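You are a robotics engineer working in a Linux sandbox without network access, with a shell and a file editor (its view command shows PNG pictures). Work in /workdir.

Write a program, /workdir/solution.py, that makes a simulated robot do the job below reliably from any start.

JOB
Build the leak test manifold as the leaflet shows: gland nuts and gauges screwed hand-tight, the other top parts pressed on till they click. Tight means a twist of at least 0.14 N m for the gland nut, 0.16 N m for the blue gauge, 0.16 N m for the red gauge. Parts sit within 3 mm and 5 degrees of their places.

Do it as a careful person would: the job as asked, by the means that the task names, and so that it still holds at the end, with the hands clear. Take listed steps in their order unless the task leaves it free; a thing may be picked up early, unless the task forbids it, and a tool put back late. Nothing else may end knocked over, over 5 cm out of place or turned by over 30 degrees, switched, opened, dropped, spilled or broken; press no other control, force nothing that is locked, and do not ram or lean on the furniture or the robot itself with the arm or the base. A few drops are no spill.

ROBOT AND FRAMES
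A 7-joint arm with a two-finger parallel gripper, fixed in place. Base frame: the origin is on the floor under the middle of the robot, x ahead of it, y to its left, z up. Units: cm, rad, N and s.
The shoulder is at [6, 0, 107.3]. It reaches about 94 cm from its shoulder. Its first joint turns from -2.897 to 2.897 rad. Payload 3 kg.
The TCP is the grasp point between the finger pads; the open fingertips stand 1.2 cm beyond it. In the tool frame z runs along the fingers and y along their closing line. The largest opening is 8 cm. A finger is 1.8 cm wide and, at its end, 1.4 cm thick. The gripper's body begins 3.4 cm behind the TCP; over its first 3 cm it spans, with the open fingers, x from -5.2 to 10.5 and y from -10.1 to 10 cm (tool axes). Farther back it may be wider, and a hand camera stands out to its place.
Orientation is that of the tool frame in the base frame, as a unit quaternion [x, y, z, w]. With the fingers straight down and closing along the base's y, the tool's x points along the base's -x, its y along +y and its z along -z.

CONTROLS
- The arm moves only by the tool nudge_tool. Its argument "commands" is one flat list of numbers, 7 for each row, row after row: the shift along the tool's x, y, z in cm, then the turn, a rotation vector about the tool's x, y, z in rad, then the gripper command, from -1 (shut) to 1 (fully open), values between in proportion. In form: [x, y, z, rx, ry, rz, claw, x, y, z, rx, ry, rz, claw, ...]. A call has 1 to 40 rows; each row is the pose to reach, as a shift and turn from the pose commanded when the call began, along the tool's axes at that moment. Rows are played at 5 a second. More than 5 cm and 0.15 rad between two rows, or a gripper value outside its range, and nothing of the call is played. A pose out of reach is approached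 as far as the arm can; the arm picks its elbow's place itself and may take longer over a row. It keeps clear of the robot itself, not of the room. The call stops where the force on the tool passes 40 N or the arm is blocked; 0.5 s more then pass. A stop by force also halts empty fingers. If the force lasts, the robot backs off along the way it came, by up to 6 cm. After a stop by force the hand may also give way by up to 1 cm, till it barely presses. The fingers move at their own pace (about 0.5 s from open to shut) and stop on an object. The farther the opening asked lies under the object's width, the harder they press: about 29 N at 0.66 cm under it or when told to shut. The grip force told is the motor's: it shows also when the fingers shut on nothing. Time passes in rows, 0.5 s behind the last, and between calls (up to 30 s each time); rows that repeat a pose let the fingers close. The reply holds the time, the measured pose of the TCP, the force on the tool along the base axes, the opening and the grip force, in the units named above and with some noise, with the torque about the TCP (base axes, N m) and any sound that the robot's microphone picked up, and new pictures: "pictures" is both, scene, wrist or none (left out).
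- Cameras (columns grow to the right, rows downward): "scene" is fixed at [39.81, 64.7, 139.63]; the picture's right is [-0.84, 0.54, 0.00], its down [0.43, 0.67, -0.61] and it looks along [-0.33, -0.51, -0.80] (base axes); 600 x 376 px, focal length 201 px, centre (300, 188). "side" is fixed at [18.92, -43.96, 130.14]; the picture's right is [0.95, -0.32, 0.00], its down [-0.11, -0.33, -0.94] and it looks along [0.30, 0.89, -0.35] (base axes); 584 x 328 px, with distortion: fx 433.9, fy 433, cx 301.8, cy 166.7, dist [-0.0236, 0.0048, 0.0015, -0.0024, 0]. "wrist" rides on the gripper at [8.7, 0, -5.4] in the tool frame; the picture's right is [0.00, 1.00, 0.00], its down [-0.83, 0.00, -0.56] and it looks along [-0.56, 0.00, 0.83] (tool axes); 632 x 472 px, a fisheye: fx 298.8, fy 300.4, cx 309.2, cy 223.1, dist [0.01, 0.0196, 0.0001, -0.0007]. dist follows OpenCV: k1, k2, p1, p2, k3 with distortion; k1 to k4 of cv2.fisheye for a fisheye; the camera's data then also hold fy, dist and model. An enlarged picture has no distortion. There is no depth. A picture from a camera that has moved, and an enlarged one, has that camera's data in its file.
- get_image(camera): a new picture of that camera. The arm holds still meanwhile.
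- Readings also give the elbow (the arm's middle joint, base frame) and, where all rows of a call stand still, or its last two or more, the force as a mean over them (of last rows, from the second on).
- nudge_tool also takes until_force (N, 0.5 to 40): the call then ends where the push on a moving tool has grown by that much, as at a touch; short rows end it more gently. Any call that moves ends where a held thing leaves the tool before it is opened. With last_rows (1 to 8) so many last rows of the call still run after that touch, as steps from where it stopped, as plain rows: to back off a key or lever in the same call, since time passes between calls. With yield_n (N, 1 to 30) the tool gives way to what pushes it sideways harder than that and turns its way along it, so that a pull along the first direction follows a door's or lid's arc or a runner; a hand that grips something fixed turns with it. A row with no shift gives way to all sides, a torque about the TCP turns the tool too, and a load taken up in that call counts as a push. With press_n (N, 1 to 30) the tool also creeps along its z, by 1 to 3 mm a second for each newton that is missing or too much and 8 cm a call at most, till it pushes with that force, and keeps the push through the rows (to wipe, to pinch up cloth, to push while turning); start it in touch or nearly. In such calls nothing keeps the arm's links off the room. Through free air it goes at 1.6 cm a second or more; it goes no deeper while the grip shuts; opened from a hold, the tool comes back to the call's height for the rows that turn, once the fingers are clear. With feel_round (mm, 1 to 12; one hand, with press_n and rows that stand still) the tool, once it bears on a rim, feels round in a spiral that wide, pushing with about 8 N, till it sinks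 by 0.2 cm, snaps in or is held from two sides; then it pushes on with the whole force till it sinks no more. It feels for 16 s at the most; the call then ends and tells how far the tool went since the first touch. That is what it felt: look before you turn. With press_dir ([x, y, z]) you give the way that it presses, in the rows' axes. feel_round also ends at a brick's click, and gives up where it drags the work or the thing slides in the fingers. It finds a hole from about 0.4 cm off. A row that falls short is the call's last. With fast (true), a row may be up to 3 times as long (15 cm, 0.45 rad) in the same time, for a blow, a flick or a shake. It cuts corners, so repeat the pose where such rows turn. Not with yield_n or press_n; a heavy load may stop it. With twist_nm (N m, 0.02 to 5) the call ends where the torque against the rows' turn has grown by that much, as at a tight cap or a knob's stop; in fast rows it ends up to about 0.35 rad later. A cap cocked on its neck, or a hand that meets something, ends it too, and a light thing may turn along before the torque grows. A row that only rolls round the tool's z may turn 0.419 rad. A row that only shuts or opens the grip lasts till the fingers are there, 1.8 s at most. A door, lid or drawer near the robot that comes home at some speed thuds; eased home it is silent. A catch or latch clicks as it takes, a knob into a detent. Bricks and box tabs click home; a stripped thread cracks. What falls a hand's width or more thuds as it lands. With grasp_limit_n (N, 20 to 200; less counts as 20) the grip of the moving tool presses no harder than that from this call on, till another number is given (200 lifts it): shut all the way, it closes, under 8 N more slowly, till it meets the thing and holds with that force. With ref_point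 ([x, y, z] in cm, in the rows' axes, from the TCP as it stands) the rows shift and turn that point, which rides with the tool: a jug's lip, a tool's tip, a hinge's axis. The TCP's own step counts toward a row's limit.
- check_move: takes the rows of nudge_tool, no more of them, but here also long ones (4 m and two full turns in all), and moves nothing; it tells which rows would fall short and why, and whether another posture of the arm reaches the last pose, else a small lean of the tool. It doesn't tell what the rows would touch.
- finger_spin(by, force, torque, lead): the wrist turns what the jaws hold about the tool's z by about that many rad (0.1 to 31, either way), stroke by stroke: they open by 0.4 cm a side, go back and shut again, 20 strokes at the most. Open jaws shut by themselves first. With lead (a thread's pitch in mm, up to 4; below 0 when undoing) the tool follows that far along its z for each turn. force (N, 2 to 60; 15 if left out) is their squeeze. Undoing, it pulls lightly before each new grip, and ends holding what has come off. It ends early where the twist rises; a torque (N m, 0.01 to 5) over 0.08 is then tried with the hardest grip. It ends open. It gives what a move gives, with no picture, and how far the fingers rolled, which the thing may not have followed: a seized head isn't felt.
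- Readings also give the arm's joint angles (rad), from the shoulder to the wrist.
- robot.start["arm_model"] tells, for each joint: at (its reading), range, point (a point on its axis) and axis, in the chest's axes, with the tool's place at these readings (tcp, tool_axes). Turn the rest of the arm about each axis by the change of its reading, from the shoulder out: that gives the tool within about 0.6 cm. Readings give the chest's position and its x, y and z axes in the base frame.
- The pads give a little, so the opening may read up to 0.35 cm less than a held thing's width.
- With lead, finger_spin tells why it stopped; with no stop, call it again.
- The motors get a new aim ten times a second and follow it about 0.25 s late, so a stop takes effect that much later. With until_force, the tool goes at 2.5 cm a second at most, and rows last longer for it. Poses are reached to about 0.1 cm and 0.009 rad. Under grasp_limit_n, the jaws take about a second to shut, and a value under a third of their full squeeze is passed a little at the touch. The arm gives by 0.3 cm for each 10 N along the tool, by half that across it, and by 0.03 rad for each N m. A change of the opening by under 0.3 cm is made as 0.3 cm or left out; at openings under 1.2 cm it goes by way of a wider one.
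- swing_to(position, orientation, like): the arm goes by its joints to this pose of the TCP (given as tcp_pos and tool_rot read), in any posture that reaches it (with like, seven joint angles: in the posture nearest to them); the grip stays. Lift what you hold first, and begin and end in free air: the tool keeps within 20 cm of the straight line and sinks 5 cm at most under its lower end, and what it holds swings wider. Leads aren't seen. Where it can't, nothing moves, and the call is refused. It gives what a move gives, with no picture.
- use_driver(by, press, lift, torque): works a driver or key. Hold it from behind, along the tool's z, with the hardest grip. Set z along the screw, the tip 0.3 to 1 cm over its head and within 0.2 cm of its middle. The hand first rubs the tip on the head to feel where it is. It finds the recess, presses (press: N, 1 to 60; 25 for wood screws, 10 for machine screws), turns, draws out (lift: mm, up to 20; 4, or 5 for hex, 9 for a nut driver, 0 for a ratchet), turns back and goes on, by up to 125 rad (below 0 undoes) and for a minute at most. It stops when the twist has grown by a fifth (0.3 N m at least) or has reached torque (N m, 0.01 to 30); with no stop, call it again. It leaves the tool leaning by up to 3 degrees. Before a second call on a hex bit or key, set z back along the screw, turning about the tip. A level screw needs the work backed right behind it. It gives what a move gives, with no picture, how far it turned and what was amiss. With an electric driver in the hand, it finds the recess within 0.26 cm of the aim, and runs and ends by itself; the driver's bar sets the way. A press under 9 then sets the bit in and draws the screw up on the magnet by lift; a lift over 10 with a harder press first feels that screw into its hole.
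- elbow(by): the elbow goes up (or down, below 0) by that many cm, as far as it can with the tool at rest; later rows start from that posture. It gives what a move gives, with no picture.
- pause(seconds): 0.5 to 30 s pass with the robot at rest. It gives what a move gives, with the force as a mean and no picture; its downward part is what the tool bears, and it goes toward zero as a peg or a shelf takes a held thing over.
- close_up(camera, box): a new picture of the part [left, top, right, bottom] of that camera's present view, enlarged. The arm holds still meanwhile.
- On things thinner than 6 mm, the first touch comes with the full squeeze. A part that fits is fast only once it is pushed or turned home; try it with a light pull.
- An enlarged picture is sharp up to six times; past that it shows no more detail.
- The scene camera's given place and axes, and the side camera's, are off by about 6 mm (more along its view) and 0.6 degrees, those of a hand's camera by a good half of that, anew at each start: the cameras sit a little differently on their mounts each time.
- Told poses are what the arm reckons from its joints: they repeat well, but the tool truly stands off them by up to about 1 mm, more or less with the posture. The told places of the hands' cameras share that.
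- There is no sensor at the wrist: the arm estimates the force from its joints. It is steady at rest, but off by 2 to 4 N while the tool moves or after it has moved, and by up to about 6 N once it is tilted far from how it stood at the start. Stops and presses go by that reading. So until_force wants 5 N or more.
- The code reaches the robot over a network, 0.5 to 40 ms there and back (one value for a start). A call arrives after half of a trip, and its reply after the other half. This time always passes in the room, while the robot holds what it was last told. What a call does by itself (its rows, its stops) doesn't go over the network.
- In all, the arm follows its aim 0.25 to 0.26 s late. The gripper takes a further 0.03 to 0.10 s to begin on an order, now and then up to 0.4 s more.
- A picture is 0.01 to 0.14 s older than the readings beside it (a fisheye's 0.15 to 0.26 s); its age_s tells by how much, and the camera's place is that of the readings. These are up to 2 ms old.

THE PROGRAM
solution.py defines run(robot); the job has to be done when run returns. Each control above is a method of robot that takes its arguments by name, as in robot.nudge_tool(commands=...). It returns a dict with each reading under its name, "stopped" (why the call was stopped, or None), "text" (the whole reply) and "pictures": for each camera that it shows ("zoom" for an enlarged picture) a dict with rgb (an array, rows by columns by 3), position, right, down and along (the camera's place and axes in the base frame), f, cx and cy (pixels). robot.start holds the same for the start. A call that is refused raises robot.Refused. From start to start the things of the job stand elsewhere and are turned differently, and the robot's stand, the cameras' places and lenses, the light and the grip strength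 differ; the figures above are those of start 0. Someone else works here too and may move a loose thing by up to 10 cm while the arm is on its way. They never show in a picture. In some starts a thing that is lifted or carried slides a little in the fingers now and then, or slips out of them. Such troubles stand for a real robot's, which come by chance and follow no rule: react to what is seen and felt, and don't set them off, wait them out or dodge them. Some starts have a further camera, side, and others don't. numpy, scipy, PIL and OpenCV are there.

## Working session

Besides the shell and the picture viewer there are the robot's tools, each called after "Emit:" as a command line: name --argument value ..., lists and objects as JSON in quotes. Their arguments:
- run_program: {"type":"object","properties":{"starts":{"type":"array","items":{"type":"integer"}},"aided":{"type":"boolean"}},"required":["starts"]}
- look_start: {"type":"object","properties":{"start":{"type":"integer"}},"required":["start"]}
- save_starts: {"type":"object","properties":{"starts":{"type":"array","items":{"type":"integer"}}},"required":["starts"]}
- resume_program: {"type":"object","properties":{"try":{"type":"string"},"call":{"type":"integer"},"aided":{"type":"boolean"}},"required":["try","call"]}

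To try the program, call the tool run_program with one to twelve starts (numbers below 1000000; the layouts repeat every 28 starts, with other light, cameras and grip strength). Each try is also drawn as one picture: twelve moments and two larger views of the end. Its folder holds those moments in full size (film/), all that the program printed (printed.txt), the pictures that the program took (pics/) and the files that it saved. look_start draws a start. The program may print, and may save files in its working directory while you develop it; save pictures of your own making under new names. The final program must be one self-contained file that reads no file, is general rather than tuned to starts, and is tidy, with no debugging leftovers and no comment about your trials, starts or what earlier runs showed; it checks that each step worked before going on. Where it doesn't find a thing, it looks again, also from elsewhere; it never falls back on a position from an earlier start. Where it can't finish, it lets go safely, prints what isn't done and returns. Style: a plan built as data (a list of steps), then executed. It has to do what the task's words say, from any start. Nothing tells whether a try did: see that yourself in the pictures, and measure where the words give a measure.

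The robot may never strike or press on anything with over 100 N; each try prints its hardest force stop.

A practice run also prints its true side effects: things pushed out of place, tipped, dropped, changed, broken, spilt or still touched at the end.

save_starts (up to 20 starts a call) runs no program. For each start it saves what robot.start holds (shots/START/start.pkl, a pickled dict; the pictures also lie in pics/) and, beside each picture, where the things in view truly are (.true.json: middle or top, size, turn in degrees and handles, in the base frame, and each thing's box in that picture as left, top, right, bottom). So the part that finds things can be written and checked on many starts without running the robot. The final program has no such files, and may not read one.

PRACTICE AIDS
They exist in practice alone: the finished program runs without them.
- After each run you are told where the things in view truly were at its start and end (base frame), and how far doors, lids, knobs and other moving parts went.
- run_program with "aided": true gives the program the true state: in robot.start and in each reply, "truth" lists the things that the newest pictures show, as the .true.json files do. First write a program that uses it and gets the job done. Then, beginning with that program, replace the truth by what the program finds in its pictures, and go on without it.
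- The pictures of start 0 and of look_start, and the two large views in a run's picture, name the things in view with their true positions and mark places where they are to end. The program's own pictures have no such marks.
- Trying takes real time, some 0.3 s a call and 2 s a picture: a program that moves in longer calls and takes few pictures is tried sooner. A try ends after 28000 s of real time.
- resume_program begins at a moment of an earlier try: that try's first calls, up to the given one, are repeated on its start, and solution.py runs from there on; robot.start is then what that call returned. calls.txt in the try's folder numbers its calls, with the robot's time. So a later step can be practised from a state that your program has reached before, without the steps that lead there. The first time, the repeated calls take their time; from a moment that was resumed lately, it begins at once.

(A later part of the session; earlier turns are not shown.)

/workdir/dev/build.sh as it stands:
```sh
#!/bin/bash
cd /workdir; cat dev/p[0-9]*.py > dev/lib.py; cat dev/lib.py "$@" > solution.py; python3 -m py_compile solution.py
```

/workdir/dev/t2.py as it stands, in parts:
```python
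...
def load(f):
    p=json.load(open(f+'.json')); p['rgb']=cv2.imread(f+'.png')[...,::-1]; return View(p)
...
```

Emit:
run_program --starts '[0]' --aided true

```text
start 0: the program ran to its end; ended at 66 s after 60 calls; force stops 0; side effects: none; picture: runs/015_start0/film.png
truly, at the start (base frame, cm): valve seat middle [39.3, 29.7, 84.8], turned -33.0 degrees; valve spindle middle [41.4, 23.0, 85.9], turned -52.0 degrees; valve seat middle [42.2, 40.1, 84.8], turned 101.0 degrees; valve spindle middle [43.2, 30.3, 85.9], turned -176.0 degrees; valve seat middle [38.9, 35.5, 84.8], turned -112.0 degrees; valve spindle middle [41.0, 51.4, 85.9], turned 91.0 degrees; gauze strainer middle [46.7, 46.5, 85.3], turned 13.0 degrees; gland nut middle [47.8, 29.8, 84.9], turned -47.0 degrees; gland nut middle [47.0, 55.0, 84.9], turned -91.0 degrees; gland nut middle [46.2, 22.5, 84.9], turned -120.0 degrees; sight ring middle [47.3, 62.5, 84.9], turned -175.0 degrees; safety vent middle [61.3, 19.2, 84.9], turned 47.0 degrees; blue gauge middle [40.0, 14.7, 86.4], turned 130.0 degrees; red gauge middle [59.8, 7.2, 86.4], turned -16.0 degrees; blue coupler middle [65.4, 58.5, 85.4], turned -47.0 degrees; red coupler middle [67.7, 42.2, 85.6], turned 48.0 degrees
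truly, at the end (base frame, cm): valve seat middle [39.3, 29.7, 84.8], turned -33.0 degrees; valve spindle middle [41.4, 23.0, 85.9], turned -52.0 degrees; valve seat middle [42.2, 40.1, 84.8], turned 101.0 degrees; valve spindle middle [43.2, 30.3, 85.9], turned -176.0 degrees; valve seat middle [38.9, 35.5, 84.8], turned -112.0 degrees; valve spindle middle [41.0, 51.4, 85.9], turned 91.0 degrees; gauze strainer middle [46.7, 46.5, 85.3], turned 13.0 degrees; gland nut middle [47.8, 29.8, 84.9], turned -47.0 degrees; gland nut middle [47.0, 55.0, 84.9], turned -91.0 degrees; gland nut middle [46.2, 22.5, 84.9], turned -120.0 degrees; sight ring middle [47.3, 62.5, 84.9], turned -175.0 degrees; safety vent middle [61.3, 19.2, 84.9], turned 47.0 degrees; blue gauge middle [40.0, 14.7, 86.4], turned 130.0 degrees; red gauge middle [59.8, 7.2, 86.4], turned -16.0 degrees; blue coupler middle [65.4, 58.5, 85.4], turned -47.0 degrees; red coupler middle [67.7, 42.2, 85.6], turned 48.0 degrees
```

```bash
cd /workdir/dev && cat ../runs/015_start0/log.txt; cat > m.py <<'E'
import cv2,numpy as np
def montage(ims,cols,size,path='/workdir/pics/m.png'):
    if isinstance(size,int): size=(size,size)
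    ims=[cv2.resize(np.ascontiguousarray(i[...,::-1] if i.ndim==3 else np.dstack([i]*3)),size,interpolation=cv2.INTER_AREA) for i in ims]
    ims+=[ims[0]*0]*(-len(ims)%cols)
    cv2.imwrite(path,np.vstack([np.hstack(ims[k:k+cols]) for k in range(0,len(ims),cols)]))
E
python3 - <<'E'
import pickle
from m import *
d=pickle.load(open('../runs/015_start0/data.pkl','rb'))
montage([v['pic']['rgb'] for v in d['views'] if v['tag']!='close'],4,380)
E
```

```text
station 0 [-0. -2. 40.] 0.86
station 22 [22. -2. 40.] 0.05
station -22 [-22.  -2.  40.] 1.25
calib 0 2.306104084387341
calib 1.5707963267948966 0.4843077934739488
calib 3.141592653589793 2.0881624197901005
calib -1.5707963267948966 0.5439672855884212
16 []
39.96932864189148
```

View /workdir/pics/m.png

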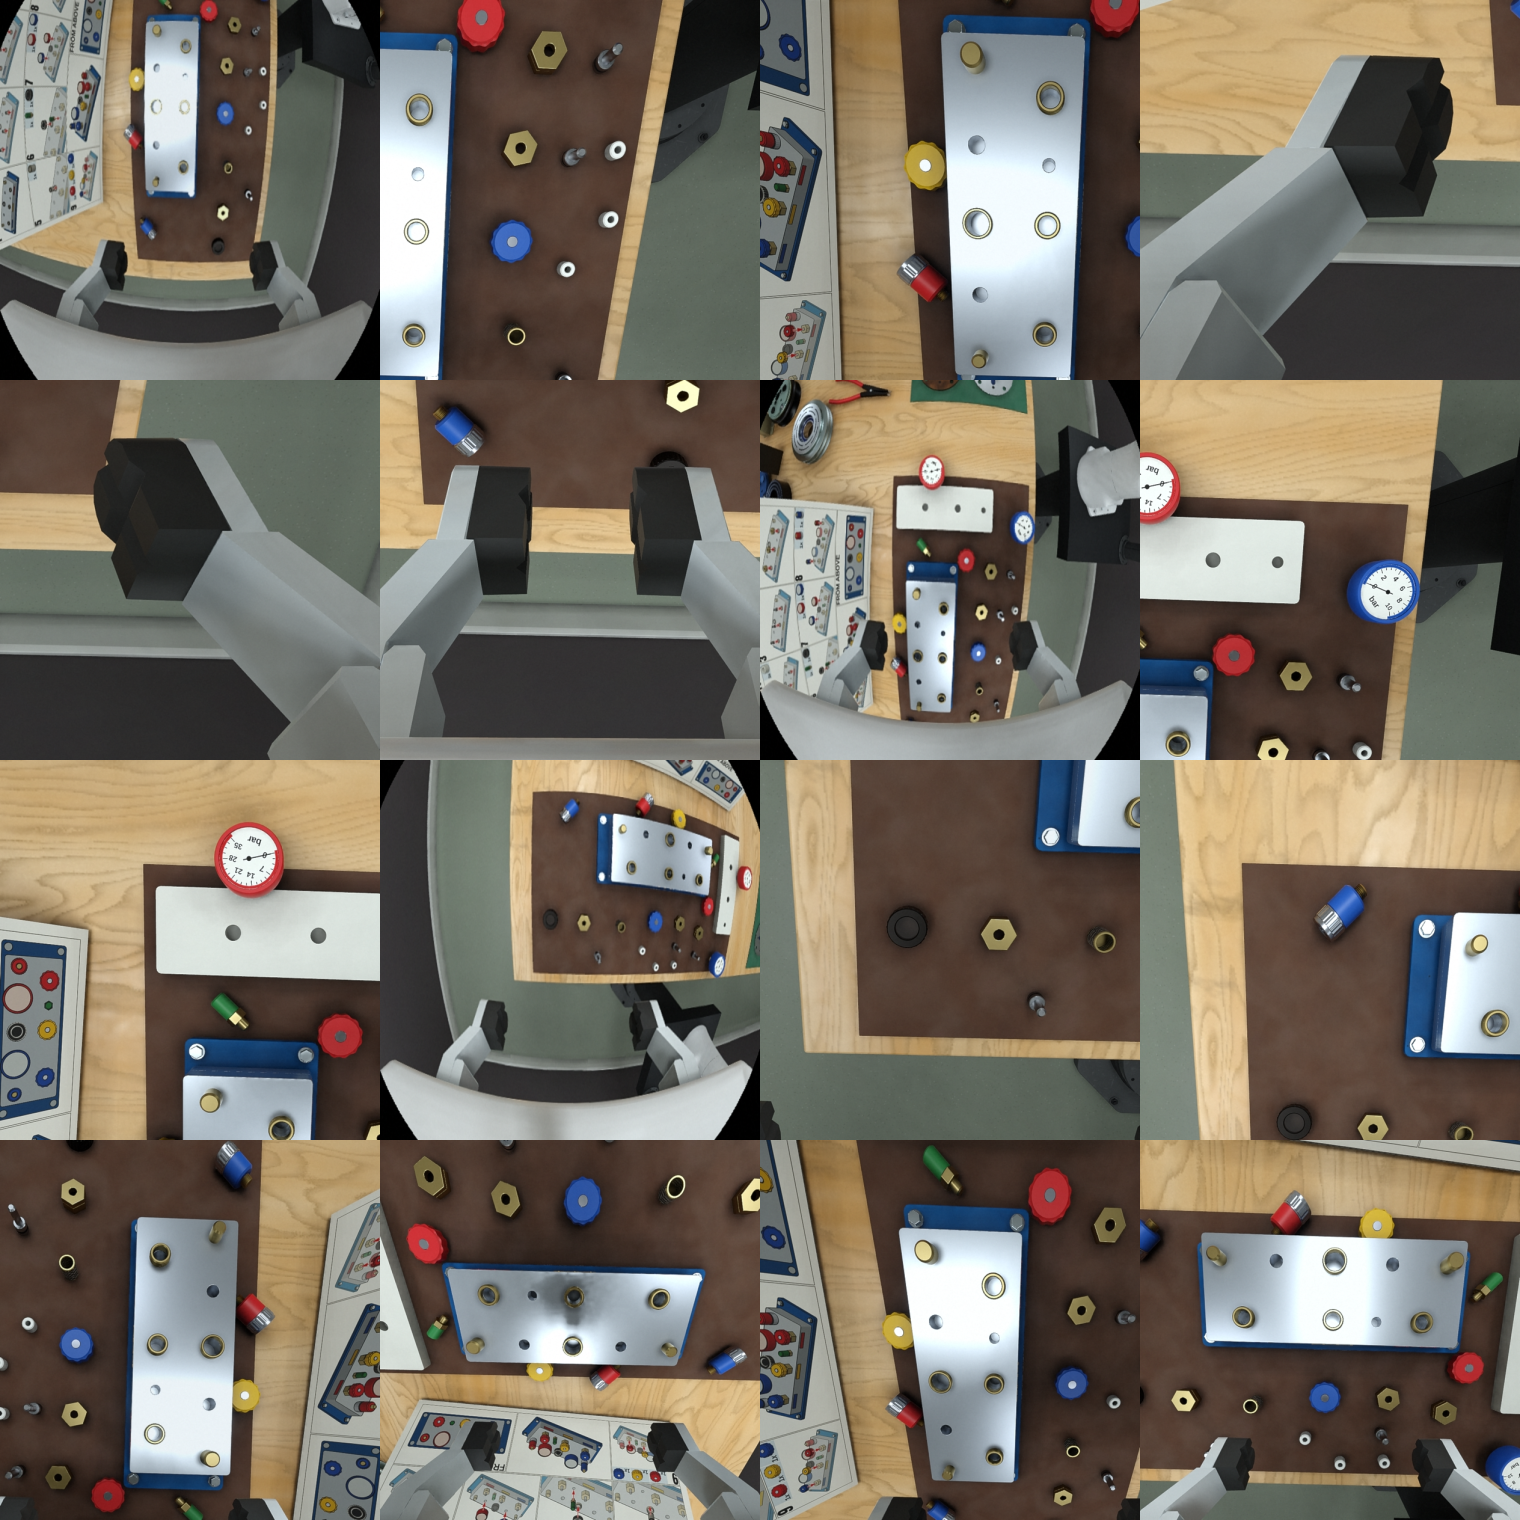

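Emit:
run_program --starts '[1,2,3,4,5,6,7,8,9,10,11,12]' --aided true

```text
start 1: the program ran to its end; ended at 73 s after 62 calls; force stops 0; side effects: none; picture: runs/016_start1/film.png
truly, at the start (base frame, cm): valve seat middle [47.6, 17.8, 84.8], turned -129.0 degrees; valve spindle middle [37.0, 18.4, 85.9], turned 33.0 degrees; valve seat middle [28.2, 31.7, 84.8], turned -167.0 degrees; valve spindle middle [51.2, 16.5, 85.9], turned 141.0 degrees; valve seat middle [34.2, 38.4, 84.8], turned -63.0 degrees; valve spindle middle [45.3, 12.3, 85.9], turned 135.0 degrees; gauze strainer middle [21.7, 46.5, 85.2], turned -97.0 degrees; gland nut middle [29.0, 42.4, 84.9], turned 39.0 degrees; gland nut middle [35.8, 51.8, 84.9], turned 158.0 degrees; gland nut middle [33.0, 46.2, 84.9], turned 40.0 degrees; sight ring middle [40.3, 22.1, 84.9], turned 12.0 degrees; safety vent middle [54.0, 13.7, 84.9], turned 139.0 degrees; blue gauge middle [74.8, 15.5, 86.4], turned -48.0 degrees; red gauge middle [58.8, 0.5, 86.4], turned -31.0 degrees; blue coupler middle [46.6, 24.9, 85.4], turned -67.0 degrees; red coupler middle [34.4, 27.6, 85.5], turned 24.0 degrees
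truly, at the end (base frame, cm): valve seat middle [47.6, 17.8, 84.8], turned -129.0 degrees; valve spindle middle [37.0, 18.4, 85.9], turned 33.0 degrees; valve seat middle [28.2, 31.7, 84.8], turned -167.0 degrees; valve spindle middle [51.2, 16.5, 85.9], turned 141.0 degrees; valve seat middle [34.2, 38.4, 84.8], turned -63.0 degrees; valve spindle middle [45.3, 12.3, 85.9], turned 135.0 degrees; gauze strainer middle [21.7, 46.5, 85.2], turned -97.0 degrees; gland nut middle [29.0, 42.4, 84.9], turned 39.0 degrees; gland nut middle [35.8, 51.8, 84.9], turned 158.0 degrees; gland nut middle [33.0, 46.2, 84.9], turned 40.0 degrees; sight ring middle [40.3, 22.1, 84.9], turned 12.0 degrees; safety vent middle [54.0, 13.7, 84.9], turned 139.0 degrees; blue gauge middle [74.8, 15.5, 86.4], turned -48.0 degrees; red gauge middle [58.8, 0.5, 86.4], turned -31.0 degrees; blue coupler middle [46.6, 24.9, 85.4], turned -67.0 degrees; red coupler middle [34.4, 27.6, 85.5], turned 24.0 degrees

start 2: the program ran to its end; ended at 69 s after 60 calls; force stops 0; side effects: none; picture: runs/016_start2/film.png
truly, at the start (base frame, cm): valve seat middle [50.0, 60.8, 84.8], turned 44.0 degrees; valve spindle middle [27.1, 68.0, 85.9], turned 118.0 degrees; valve seat middle [37.7, 43.8, 84.8], turned 45.0 degrees; valve spindle middle [35.4, 29.4, 85.9], turned -33.0 degrees; valve seat middle [53.4, 37.5, 84.8], turned 108.0 degrees; valve spindle middle [33.0, 63.5, 85.9], turned -110.0 degrees; gauze strainer middle [31.0, 46.4, 85.3], turned 23.0 degrees; gland nut middle [27.2, 33.0, 84.9], turned 61.0 degrees; gland nut middle [30.1, 41.3, 84.9], turned 162.0 degrees; gland nut middle [31.7, 24.7, 84.9], turned 61.0 degrees; sight ring middle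 [48.4, 65.7, 84.9], turned -153.0 degrees; safety vent middle [48.9, 23.6, 84.9], turned 46.0 degrees; blue gauge middle [51.1, 12.6, 86.4], turned 106.0 degrees; red gauge middle [23.9, 15.9, 86.4], turned -78.0 degrees; blue coupler middle [28.2, 60.5, 85.4], turned 119.0 degrees; red coupler middle [39.0, 61.5, 85.5], turned -95.0 degrees
truly, at the end (base frame, cm): valve seat middle [50.0, 60.8, 84.8], turned 44.0 degrees; valve spindle middle [27.1, 68.0, 85.9], turned 118.0 degrees; valve seat middle [37.7, 43.8, 84.8], turned 45.0 degrees; valve spindle middle [35.4, 29.4, 85.9], turned -33.0 degrees; valve seat middle [53.4, 37.5, 84.8], turned 108.0 degrees; valve spindle middle [33.0, 63.5, 85.9], turned -110.0 degrees; gauze strainer middle [31.0, 46.4, 85.3], turned 23.0 degrees; gland nut middle [27.2, 33.0, 84.9], turned 61.0 degrees; gland nut middle [30.1, 41.3, 84.9], turned 162.0 degrees; gland nut middle [31.7, 24.7, 84.9], turned 61.0 degrees; sight ring middle [48.4, 65.7, 84.9], turned -153.0 degrees; safety vent middle [48.9, 23.6, 84.9], turned 46.0 degrees; blue gauge middle [51.1, 12.6, 86.4], turned 106.0 degrees; red gauge middle [23.9, 15.9, 86.4], turned -78.0 degrees; blue coupler middle [28.2, 60.5, 85.4], turned 119.0 degrees; red coupler middle [39.0, 61.5, 85.5], turned -95.0 degrees

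start 3: the program crashed; ended at 37 s after 29 calls; force stops 0; side effects: none; picture: runs/016_start3/film.png
truly, at the start (base frame, cm): valve seat middle [-0.2, 55.6, 84.8], turned -86.0 degrees; valve spindle middle [23.6, 59.2, 85.9], turned -31.0 degrees; valve seat middle [-3.1, 75.2, 84.8], turned -51.0 degrees; valve spindle middle [27.9, 40.3, 85.9], turned -151.0 degrees; valve seat middle [5.7, 49.7, 84.8], turned 48.0 degrees; valve spindle middle [7.6, 43.0, 85.9], turned -148.0 degrees; gauze strainer middle [-11.3, 58.1, 85.3], turned 136.0 degrees; gland nut middle [-13.3, 66.1, 84.9], turned 10.0 degrees; gland nut middle [3.1, 46.7, 84.9], turned -57.0 degrees; gland nut middle [15.0, 66.6, 84.9], turned 169.0 degrees; sight ring middle [-3.9, 67.2, 84.9], turned 7.0 degrees; safety vent middle [28.2, 53.1, 84.9], turned 160.0 degrees; blue gauge middle [38.4, 44.8, 86.4], turned -73.0 degrees; red gauge middle [21.1, 22.8, 86.4], turned 160.0 degrees; blue coupler middle [-5.9, 59.5, 85.4], turned 106.0 degrees; red coupler middle [-3.6, 47.3, 85.5], turned -129.0 degrees
truly, at the end (base frame, cm): valve seat middle [-0.2, 55.6, 84.8], turned -86.0 degrees; valve spindle middle [23.6, 59.2, 85.9], turned -31.0 degrees; valve seat middle [-3.1, 75.2, 84.8], turned -51.0 degrees; valve spindle middle [27.9, 40.3, 85.9], turned -151.0 degrees; valve seat middle [5.7, 49.7, 84.8], turned 48.0 degrees; valve spindle middle [7.6, 43.0, 85.9], turned -148.0 degrees; gauze strainer middle [-11.3, 58.1, 85.3], turned 136.0 degrees; gland nut middle [-13.3, 66.1, 84.9], turned 10.0 degrees; gland nut middle [3.1, 46.7, 84.9], turned -57.0 degrees; gland nut middle [15.0, 66.6, 84.9], turned 169.0 degrees; sight ring middle [-3.9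, 67.2, 84.9], turned 7.0 degrees; safety vent middle [28.2, 53.1, 84.9], turned 160.0 degrees; blue gauge middle [38.4, 44.8, 86.4], turned -73.0 degrees; red gauge middle [21.1, 22.8, 86.4], turned 160.0 degrees; blue coupler middle [-5.9, 59.5, 85.4], turned 106.0 degrees; red coupler middle [-3.6, 47.3, 85.5], turned -129.0 degrees
Traceback (most recent call last):
  File "solution.py", line 421, in run
    back = ((q - c) @ M)[1] > 4; rs = np.random.RandomState(int(q[0] * 10))
                                      ~~~~~~~~~~~~~~~~~~~~~^^^^^^^^^^^^^^^^
  File "numpy/random/mtrand.pyx", line 186, in numpy.random.mtrand.RandomState.__init__
  File "numpy/random/_mt19937.pyx", line 168, in numpy.random._mt19937.MT19937._legacy_seeding
  File "numpy/random/_mt19937.pyx", line 182, in numpy.random._mt19937.MT19937._legacy_seeding
ValueError: Seed must be between 0 and 2**32 - 1

start 4: the program ran to its end; ended at 74 s after 65 calls; force stops 0; side effects: none; picture: runs/016_start4/film.png
truly, at the start (base frame, cm): valve spindle middle [56.4, 44.8, 85.9], turned 137.0 degrees; valve seat middle [57.3, 36.4, 84.8], turned -5.0 degrees; valve spindle middle [57.6, 19.8, 85.9], turned -142.0 degrees; valve seat middle [57.3, 50.9, 84.8], turned 41.0 degrees; valve spindle middle [64.6, 13.5, 85.9], turned -47.0 degrees; gauze strainer middle [48.9, 30.3, 85.3], turned 30.0 degrees; gland nut middle [63.1, 56.3, 84.9], turned -79.0 degrees; gland nut middle [52.0, 18.7, 84.9], turned 124.0 degrees; gland nut middle [59.7, 15.3, 84.9], turned 104.0 degrees; sight ring middle [52.6, 54.8, 84.9], turned -7.0 degrees; safety vent middle [54.1, 25.5, 84.9], turned -40.0 degrees; blue gauge middle [72.4, 15.0, 86.4], turned -76.0 degrees; red gauge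 middle [51.2, 6.9, 86.4], turned 117.0 degrees; blue coupler middle [71.6, 59.6, 85.4], turned 12.0 degrees; red coupler middle [55.7, 41.1, 85.5], turned 9.0 degrees; blue handwheel middle [59.6, 25.9, 85.2], turned 155.0 degrees
truly, at the end (base frame, cm): valve spindle middle [56.4, 44.8, 85.9], turned 137.0 degrees; valve seat middle [57.3, 36.4, 84.8], turned -5.0 degrees; valve spindle middle [57.6, 19.8, 85.9], turned -142.0 degrees; valve seat middle [57.3, 50.9, 84.8], turned 41.0 degrees; valve spindle middle [64.6, 13.5, 85.9], turned -47.0 degrees; gauze strainer middle [48.9, 30.3, 85.3], turned 30.0 degrees; gland nut middle [63.1, 56.3, 84.9], turned -79.0 degrees; gland nut middle [52.0, 18.7, 84.9], turned 124.0 degrees; gland nut middle [59.7, 15.3, 84.9], turned 104.0 degrees; sight ring middle [52.6, 54.8, 84.9], turned -7.0 degrees; safety vent middle [54.1, 25.5, 84.9], turned -40.0 degrees; blue gauge middle [72.4, 15.0, 86.4], turned -76.0 degrees; red gauge middle [51.2, 6.9, 86.4], turned 117.0 degrees; blue coupler middle [71.6, 59.6, 85.4], turned 12.0 degrees; red coupler middle [55.7, 41.1, 85.5], turned 9.0 degrees; blue handwheel middle [59.6, 25.9, 85.2], turned 155.0 degrees

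start 5: the program ran to its end; ended at 76 s after 63 calls; force stops 0; side effects: none; picture: runs/016_start5/film.png
truly, at the start (base frame, cm): valve seat middle [63.5, 55.5, 84.8], turned 149.0 degrees; valve spindle middle [42.9, 16.9, 85.9], turned 24.0 degrees; valve seat middle [57.3, 56.5, 84.8], turned 3.0 degrees; valve spindle middle [50.9, 3.8, 84.6], turned 166.0 degrees; valve spindle middle [48.8, 34.6, 85.9], turned -135.0 degrees; gauze strainer middle [68.8, 45.5, 85.3], turned 47.0 degrees; gland nut middle [46.7, 62.2, 84.9], turned 76.0 degrees; gland nut middle [45.0, 42.0, 84.9], turned -35.0 degrees; gland nut middle [40.0, 55.4, 84.9], turned 32.0 degrees; sight ring middle [51.0, 55.8, 84.9], turned -94.0 degrees; safety vent middle [38.9, 40.1, 84.9], turned -66.0 degrees; blue gauge middle [44.3, 8.2, 86.4], turned 16.0 degrees; red gauge middle [54.2, 12.5, 87.1], turned -90.0 degrees; blue coupler middle [45.9, 55.4, 85.4], turned 100.0 degrees; red coupler middle [59.4, 66.5, 85.5], turned -139.0 degrees; blue handwheel middle [42.2, 47.5, 85.2], turned 83.0 degrees
truly, at the end (base frame, cm): valve seat middle [63.5, 55.5, 84.8], turned 149.0 degrees; valve spindle middle [42.9, 16.9, 85.9], turned 24.0 degrees; valve seat middle [57.3, 56.5, 84.8], turned 3.0 degrees; valve spindle middle [50.9, 3.8, 84.6], turned 166.0 degrees; valve spindle middle [48.8, 34.6, 85.9], turned -135.0 degrees; gauze strainer middle [68.8, 45.5, 85.3], turned 47.0 degrees; gland nut middle [46.7, 62.2, 84.9], turned 76.0 degrees; gland nut middle [45.0, 42.0, 84.9], turned -35.0 degrees; gland nut middle [40.0, 55.4, 84.9], turned 32.0 degrees; sight ring middle [51.0, 55.8, 84.9], turned -94.0 degrees; safety vent middle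 [38.9, 40.1, 84.9], turned -66.0 degrees; blue gauge middle [44.3, 8.2, 86.4], turned 16.0 degrees; red gauge middle [54.2, 12.5, 87.1], turned -90.0 degrees; blue coupler middle [45.9, 55.4, 85.4], turned 100.0 degrees; red coupler middle [59.4, 66.5, 85.5], turned -139.0 degrees; blue handwheel middle [42.2, 47.5, 85.2], turned 83.0 degrees

start 6: the program ran to its end; ended at 72 s after 61 calls; force stops 0; side effects: none; picture: runs/016_start6/film.png
truly, at the start (base frame, cm): valve seat middle [56.1, 63.9, 84.8], turned 133.0 degrees; valve spindle middle [47.8, 34.3, 85.9], turned -76.0 degrees; valve seat middle [55.1, 44.6, 84.8], turned 173.0 degrees; valve spindle middle [43.3, 18.1, 85.9], turned -11.0 degrees; valve seat middle [56.2, 54.3, 84.8], turned 71.0 degrees; valve spindle middle [57.6, 21.4, 85.9], turned -91.0 degrees; gauze strainer middle [52.4, 35.5, 85.3], turned 10.0 degrees; gland nut middle [52.1, 59.4, 84.9], turned -174.0 degrees; gland nut middle [49.5, 49.6, 84.9], turned -86.0 degrees; gland nut middle [45.1, 65.0, 84.9], turned 61.0 degrees; sight ring middle [66.6, 58.4, 84.9], turned -92.0 degrees; safety vent middle [57.8, 26.8, 85.0], turned -11.0 degrees; blue gauge middle [46.0, 12.2, 86.4], turned 118.0 degrees; red gauge middle [67.7, 20.0, 86.0], turned 71.0 degrees; blue coupler middle [72.8, 37.8, 85.4], turned -173.0 degrees; red coupler middle [66.3, 63.9, 85.5], turned 9.0 degrees
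truly, at the end (base frame, cm): valve seat middle [56.1, 63.9, 84.8], turned 133.0 degrees; valve spindle middle [47.8, 34.3, 85.9], turned -76.0 degrees; valve seat middle [55.1, 44.6, 84.8], turned 173.0 degrees; valve spindle middle [43.3, 18.1, 85.9], turned -11.0 degrees; valve seat middle [56.2, 54.3, 84.8], turned 71.0 degrees; valve spindle middle [57.6, 21.4, 85.9], turned -91.0 degrees; gauze strainer middle [52.4, 35.5, 85.3], turned 10.0 degrees; gland nut middle [52.1, 59.4, 84.9], turned -174.0 degrees; gland nut middle [49.5, 49.6, 84.9], turned -86.0 degrees; gland nut middle [45.1, 65.0, 84.9], turned 61.0 degrees; sight ring middle [66.6, 58.4, 84.9], turned -92.0 degrees; safety vent middle [57.8, 26.8, 85.0], turned -11.0 degrees; blue gauge middle [46.0, 12.2, 86.4], turned 118.0 degrees; red gauge middle [67.7, 20.0, 86.0], turned 71.0 degrees; blue coupler middle [72.8, 37.8, 85.4], turned -173.0 degrees; red coupler middle [66.3, 63.9, 85.5], turned 9.0 degrees

start 7: the program ran to its end; ended at 86 s after 64 calls; force stops 0; side effects: none; picture: runs/016_start7/film.png
truly, at the start (base frame, cm): valve seat middle [13.4, 60.3, 84.8], turned 77.0 degrees; valve spindle middle [19.8, 46.4, 85.9], turned -176.0 degrees; valve seat middle [13.3, 55.2, 84.8], turned -101.0 degrees; valve spindle middle [22.8, 38.9, 85.9], turned -145.0 degrees; valve seat middle [26.6, 38.2, 84.8], turned 25.0 degrees; valve spindle middle [24.0, 45.4, 85.9], turned -75.0 degrees; gauze strainer middle [32.5, 49.4, 85.3], turned -177.0 degrees; gland nut middle [15.2, 45.9, 84.9], turned -146.0 degrees; gland nut middle [9.6, 48.5, 84.9], turned 101.0 degrees; gland nut middle [7.6, 64.7, 84.9], turned 142.0 degrees; sight ring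 middle [3.4, 47.6, 84.9], turned -173.0 degrees; safety vent middle [49.3, 55.0, 85.0], turned 179.0 degrees; blue gauge middle [42.1, 42.6, 86.4], turned -3.0 degrees; red gauge middle [52.1, 37.5, 86.4], turned -67.0 degrees; blue coupler middle [26.3, 51.2, 85.4], turned -37.0 degrees; red coupler middle [32.4, 67.6, 85.5], turned 159.0 degrees
truly, at the end (base frame, cm): valve seat middle [13.4, 60.3, 84.8], turned 77.0 degrees; valve spindle middle [19.8, 46.4, 85.9], turned -176.0 degrees; valve seat middle [13.3, 55.2, 84.8], turned -101.0 degrees; valve spindle middle [22.8, 38.9, 85.9], turned -145.0 degrees; valve seat middle [26.6, 38.2, 84.8], turned 25.0 degrees; valve spindle middle [24.0, 45.4, 85.9], turned -75.0 degrees; gauze strainer middle [32.5, 49.4, 85.3], turned -177.0 degrees; gland nut middle [15.2, 45.9, 84.9], turned -146.0 degrees; gland nut middle [9.6, 48.5, 84.9], turned 101.0 degrees; gland nut middle [7.6, 64.7, 84.9], turned 142.0 degrees; sight ring middle [3.4, 47.6, 84.9], turned -173.0 degrees; safety vent middle [49.3, 55.0, 85.0], turned 179.0 degrees; blue gauge middle [42.1, 42.6, 86.4], turned -3.0 degrees; red gauge middle [52.1, 37.5, 86.4], turned -67.0 degrees; blue coupler middle [26.3, 51.2, 85.4], turned -37.0 degrees; red coupler middle [32.4, 67.6, 85.5], turned 159.0 degrees

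start 8: the program ran to its end; ended at 78 s after 65 calls; force stops 0; side effects: none; picture: runs/016_start8/film.png
truly, at the start (base frame, cm): valve seat middle [43.9, 56.5, 84.8], turned 152.0 degrees; valve spindle middle [50.9, 26.8, 85.9], turned -24.0 degrees; valve seat middle [45.8, 48.4, 84.8], turned -145.0 degrees; valve spindle middle [52.5, 8.8, 84.6], turned -33.0 degrees; valve seat middle [41.8, 67.6, 84.8], turned -43.0 degrees; valve spindle middle [66.3, 27.6, 85.9], turned 59.0 degrees; gauze strainer middle [50.9, 47.9, 85.3], turned -86.0 degrees; gland nut middle [56.8, 67.2, 84.9], turned -25.0 degrees; gland nut middle [38.1, 31.4, 84.9], turned -24.0 degrees; gland nut middle [41.3, 18.7, 84.9], turned -16.0 degrees; sight ring middle [48.2, 70.0, 84.9], turned 20.0 degrees; blue gauge middle [71.5, 19.8, 86.6], turned -91.0 degrees; red gauge middle [62.2, 22.7, 86.0], turned -169.0 degrees; blue coupler middle [36.9, 54.2, 85.4], turned -165.0 degrees; red coupler middle [48.6, 40.8, 85.5], turned -158.0 degrees; blue handwheel middle [38.1, 43.0, 85.2], turned 159.0 degrees
truly, at the end (base frame, cm): valve seat middle [43.9, 56.5, 84.8], turned 152.0 degrees; valve spindle middle [50.9, 26.8, 85.9], turned -24.0 degrees; valve seat middle [45.8, 48.4, 84.8], turned -145.0 degrees; valve spindle middle [52.5, 8.8, 84.6], turned -33.0 degrees; valve seat middle [41.8, 67.6, 84.8], turned -43.0 degrees; valve spindle middle [66.3, 27.6, 85.9], turned 59.0 degrees; gauze strainer middle [50.9, 47.9, 85.3], turned -86.0 degrees; gland nut middle [56.8, 67.2, 84.9], turned -25.0 degrees; gland nut middle [38.1, 31.4, 84.9], turned -24.0 degrees; gland nut middle [41.3, 18.7, 84.9], turned -16.0 degrees; sight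 ring middle [48.2, 70.0, 84.9], turned 20.0 degrees; safety vent middle [67.7, 42.6, 84.9], turned -56.0 degrees; blue gauge middle [71.5, 19.8, 86.6], turned -91.0 degrees; red gauge middle [62.2, 22.7, 86.0], turned -169.0 degrees; blue coupler middle [36.9, 54.2, 85.4], turned -165.0 degrees; red coupler middle [48.6, 40.8, 85.5], turned -158.0 degrees

start 9: the program crashed; ended at 40 s after 29 calls; force stops 0; side effects: none; picture: runs/016_start9/film.png
truly, at the start (base frame, cm): valve seat middle [8.0, 50.1, 84.8], turned 81.0 degrees; valve spindle middle [-2.5, 62.5, 85.9], turned -25.0 degrees; valve seat middle [0.2, 53.4, 84.8], turned -29.0 degrees; valve spindle middle [25.3, 31.8, 85.9], turned -76.0 degrees; valve seat middle [16.6, 48.2, 84.8], turned -44.0 degrees; valve spindle middle [19.6, 51.8, 85.9], turned 88.0 degrees; gauze strainer middle [-8.0, 63.4, 85.3], turned 13.0 degrees; gland nut middle [4.0, 66.7, 84.9], turned -75.0 degrees; gland nut middle [21.5, 73.0, 84.9], turned 72.0 degrees; gland nut middle [-3.7, 75.9, 84.9], turned 130.0 degrees; sight ring middle [-4.4, 68.0, 84.9], turned -41.0 degrees; safety vent middle [26.3, 70.0, 84.9], turned 160.0 degrees; blue gauge middle [34.9, 55.6, 86.4], turned -52.0 degrees; red gauge middle [44.5, 44.5, 86.6], turned 46.0 degrees; blue coupler middle [3.6, 75.3, 85.4], turned 66.0 degrees; red coupler middle [3.6, 58.6, 85.5], turned -79.0 degrees
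truly, at the end (base frame, cm): valve seat middle [8.0, 50.1, 84.8], turned 81.0 degrees; valve spindle middle [-2.5, 62.5, 85.9], turned -25.0 degrees; valve seat middle [0.2, 53.4, 84.8], turned -29.0 degrees; valve spindle middle [25.3, 31.8, 85.9], turned -76.0 degrees; valve seat middle [16.6, 48.2, 84.8], turned -44.0 degrees; valve spindle middle [19.6, 51.8, 85.9], turned 88.0 degrees; gauze strainer middle [-8.0, 63.4, 85.3], turned 13.0 degrees; gland nut middle [4.0, 66.7, 84.9], turned -75.0 degrees; gland nut middle [21.5, 73.0, 84.9], turned 72.0 degrees; gland nut middle [-3.7, 75.9, 84.9], turned 130.0 degrees; sight ring middle [-4.4, 68.0, 84.9], turned -41.0 degrees; safety vent middle [26.3, 70.0, 84.9], turned 160.0 degrees; blue gauge middle [34.9, 55.6, 86.4], turned -52.0 degrees; red gauge middle [44.5, 44.5, 86.6], turned 46.0 degrees; blue coupler middle [3.6, 75.3, 85.4], turned 66.0 degrees; red coupler middle [3.6, 58.6, 85.5], turned -79.0 degrees
Traceback (most recent call last):
  File "solution.py", line 421, in run
    back = ((q - c) @ M)[1] > 4; rs = np.random.RandomState(int(q[0] * 10))
                                      ~~~~~~~~~~~~~~~~~~~~~^^^^^^^^^^^^^^^^
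  File "numpy/random/mtrand.pyx", line 186, in numpy.random.mtrand.RandomState.__init__
  File "numpy/random/_mt19937.pyx", line 168, in numpy.random._mt19937.MT19937._legacy_seeding
  File "numpy/random/_mt19937.pyx", line 182, in numpy.random._mt19937.MT19937._legacy_seeding
ValueError: Seed must be between 0 and 2**32 - 1

start 10: the program crashed; ended at 28 s after 27 calls; force stops 0; side effects: none; picture: runs/016_start10/film.png
truly, at the start (base frame, cm): valve seat middle [18.4, 47.3, 84.8], turned -109.0 degrees; valve spindle middle [39.8, 40.0, 85.9], turned -56.0 degrees; valve seat middle [16.0, 66.3, 84.8], turned -138.0 degrees; valve spindle middle [13.2, 45.4, 85.9], turned -116.0 degrees; valve seat middle [5.2, 57.9, 84.8], turned 93.0 degrees; valve spindle middle [59.2, 36.2, 84.6], turned 45.0 degrees; gauze strainer middle [-0.8, 65.1, 85.3], turned -63.0 degrees; gland nut middle [3.3, 61.7, 84.9], turned -140.0 degrees; gland nut middle [18.3, 70.5, 84.9], turned -129.0 degrees; gland nut middle [14.0, 54.8, 84.9], turned -30.0 degrees; sight ring middle [35.9, 58.9, 84.9], turned 136.0 degrees; safety vent middle [46.6, 43.8, 84.9], turned 169.0 degrees; blue gauge middle [47.1, 29.7, 86.4], turned -27.0 degrees; red gauge middle [33.6, 22.5, 86.4], turned 80.0 degrees; blue coupler middle [1.7, 51.1, 85.4], turned 120.0 degrees; red coupler middle [14.0, 78.5, 85.5], turned -108.0 degrees
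truly, at the end (base frame, cm): valve seat middle [18.4, 47.3, 84.8], turned -109.0 degrees; valve spindle middle [39.8, 40.0, 85.9], turned -56.0 degrees; valve seat middle [16.0, 66.3, 84.8], turned -138.0 degrees; valve spindle middle [13.2, 45.4, 85.9], turned -116.0 degrees; valve seat middle [5.2, 57.9, 84.8], turned 93.0 degrees; valve spindle middle [59.2, 36.2, 84.6], turned 45.0 degrees; gauze strainer middle [-0.8, 65.1, 85.3], turned -63.0 degrees; gland nut middle [3.3, 61.7, 84.9], turned -140.0 degrees; gland nut middle [18.3, 70.5, 84.9], turned -129.0 degrees; gland nut middle [14.0, 54.8, 84.9], turned -30.0 degrees; sight ring middle [35.9, 58.9, 84.9], turned 136.0 degrees; safety vent middle [46.6, 43.8, 84.9], turned 169.0 degrees; blue gauge middle [47.1, 29.7, 86.4], turned -27.0 degrees; red gauge middle [33.6, 22.5, 86.4], turned 80.0 degrees; blue coupler middle [1.7, 51.1, 85.4], turned 120.0 degrees; red coupler middle [14.0, 78.5, 85.5], turned -108.0 degrees
Traceback (most recent call last):
  File "solution.py", line 421, in run
    back = ((q - c) @ M)[1] > 4; rs = np.random.RandomState(int(q[0] * 10))
                                      ~~~~~~~~~~~~~~~~~~~~~^^^^^^^^^^^^^^^^
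  File "numpy/random/mtrand.pyx", line 186, in numpy.random.mtrand.RandomState.__init__
  File "numpy/random/_mt19937.pyx", line 168, in numpy.random._mt19937.MT19937._legacy_seeding
  File "numpy/random/_mt19937.pyx", line 182, in numpy.random._mt19937.MT19937._legacy_seeding
ValueError: Seed must be between 0 and 2**32 - 1

start 11: the program ran to its end; ended at 78 s after 62 calls; force stops 0; side effects: none; picture: runs/016_start11/film.png
truly, at the start (base frame, cm): valve seat middle [17.1, 42.9, 84.8], turned 71.0 degrees; valve spindle middle [23.4, 34.4, 85.9], turned -34.0 degrees; valve seat middle [67.2, 52.6, 84.8], turned 50.0 degrees; valve spindle middle [38.2, 33.3, 85.9], turned 15.0 degrees; valve seat middle [62.7, 52.6, 84.8], turned 134.0 degrees; valve spindle middle [45.7, 43.5, 85.9], turned -41.0 degrees; gauze strainer middle [28.7, 23.3, 85.3], turned -118.0 degrees; gland nut middle [20.5, 38.5, 84.9], turned -101.0 degrees; gland nut middle [30.3, 34.6, 84.9], turned -122.0 degrees; gland nut middle [29.6, 16.9, 84.9], turned 1.0 degrees; sight ring middle [25.9, 27.0, 84.9], turned -127.0 degrees; safety vent middle [68.6, 57.6, 84.9], turned 132.0 degrees; blue gauge middle [51.0, 62.3, 86.4], turned -96.0 degrees; red gauge middle [56.9, 48.0, 86.4], turned -98.0 degrees; blue coupler middle [39.2, 22.3, 85.4], turned -10.0 degrees; red coupler middle [35.1, 28.0, 85.5], turned -7.0 degrees
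truly, at the end (base frame, cm): valve seat middle [17.1, 42.9, 84.8], turned 71.0 degrees; valve spindle middle [23.4, 34.4, 85.9], turned -34.0 degrees; valve seat middle [67.2, 52.6, 84.8], turned 50.0 degrees; valve spindle middle [38.2, 33.3, 85.9], turned 15.0 degrees; valve seat middle [62.7, 52.6, 84.8], turned 134.0 degrees; valve spindle middle [45.7, 43.5, 85.9], turned -41.0 degrees; gauze strainer middle [28.7, 23.3, 85.3], turned -118.0 degrees; gland nut middle [20.5, 38.5, 84.9], turned -101.0 degrees; gland nut middle [30.3, 34.6, 84.9], turned -122.0 degrees; gland nut middle [29.6, 16.9, 84.9], turned 1.0 degrees; sight ring middle [25.9, 27.0, 84.9], turned -127.0 degrees; safety vent middle [68.6, 57.6, 84.9], turned 132.0 degrees; blue gauge middle [51.0, 62.3, 86.4], turned -96.0 degrees; red gauge middle [56.9, 48.0, 86.4], turned -98.0 degrees; blue coupler middle [39.2, 22.3, 85.4], turned -10.0 degrees; red coupler middle [35.1, 28.0, 85.5], turned -7.0 degrees

start 12: the program ran to its end; ended at 75 s after 62 calls; force stops 0; side effects: none; picture: runs/016_start12/film.png
truly, at the start (base frame, cm): valve seat middle [55.5, -9.4, 84.8], turned 12.0 degrees; valve spindle middle [81.3, -3.3, 85.9], turned -97.0 degrees; valve seat middle [62.9, -33.9, 84.8], turned 3.0 degrees; valve spindle middle [58.4, -18.5, 85.9], turned 99.0 degrees; valve seat middle [48.9, -20.4, 84.8], turned 145.0 degrees; valve spindle middle [51.7, -18.1, 85.9], turned -22.0 degrees; gauze strainer middle [78.2, 11.2, 85.3], turned -158.0 degrees; gland nut middle [64.9, -6.4, 84.9], turned -164.0 degrees; gland nut middle [92.6, -9.0, 84.9], turned 82.0 degrees; gland nut middle [76.5, 3.5, 84.9], turned -141.0 degrees; sight ring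 middle [72.3, -1.4, 84.9], turned 93.0 degrees; safety vent middle [57.9, -23.3, 84.9], turned -42.0 degrees; blue gauge middle [55.6, -38.0, 87.1], turned -135.0 degrees; red gauge middle [52.4, -26.4, 86.4], turned 126.0 degrees; blue coupler middle [74.0, 8.0, 85.4], turned -152.0 degrees; red coupler middle [88.2, -3.4, 85.5], turned -67.0 degrees
truly, at the end (base frame, cm): valve seat middle [55.5, -9.4, 84.8], turned 12.0 degrees; valve spindle middle [81.3, -3.3, 85.9], turned -97.0 degrees; valve seat middle [62.9, -33.9, 84.8], turned 3.0 degrees; valve spindle middle [58.4, -18.5, 85.9], turned 99.0 degrees; valve seat middle [48.9, -20.4, 84.8], turned 145.0 degrees; valve spindle middle [51.7, -18.1, 85.9], turned -22.0 degrees; gauze strainer middle [78.2, 11.2, 85.3], turned -158.0 degrees; gland nut middle [64.9, -6.4, 84.9], turned -164.0 degrees; gland nut middle [92.6, -9.0, 84.9], turned 82.0 degrees; gland nut middle [76.5, 3.5, 84.9], turned -141.0 degrees; sight ring middle [72.3, -1.4, 84.9], turned 93.0 degrees; safety vent middle [57.9, -23.3, 84.9], turned -42.0 degrees; blue gauge middle [55.6, -38.0, 87.1], turned -135.0 degrees; red gauge middle [52.4, -26.4, 86.4], turned 126.0 degrees; blue coupler middle [74.0, 8.0, 85.4], turned -152.0 degrees; red coupler middle [88.2, -3.4, 85.5], turned -67.0 degrees
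```

```bash
cd /workdir/dev && sed -i 's/int(q\[0\] \* 10)/abs(int(q[0] * 10))/' c1.py && ./build.sh dev/x.py dev/c1.py; grep -h -E "no |travel|None" ../runs/016_*/log.txt | sort | uniq -c | head
```

```text
(no output)
```

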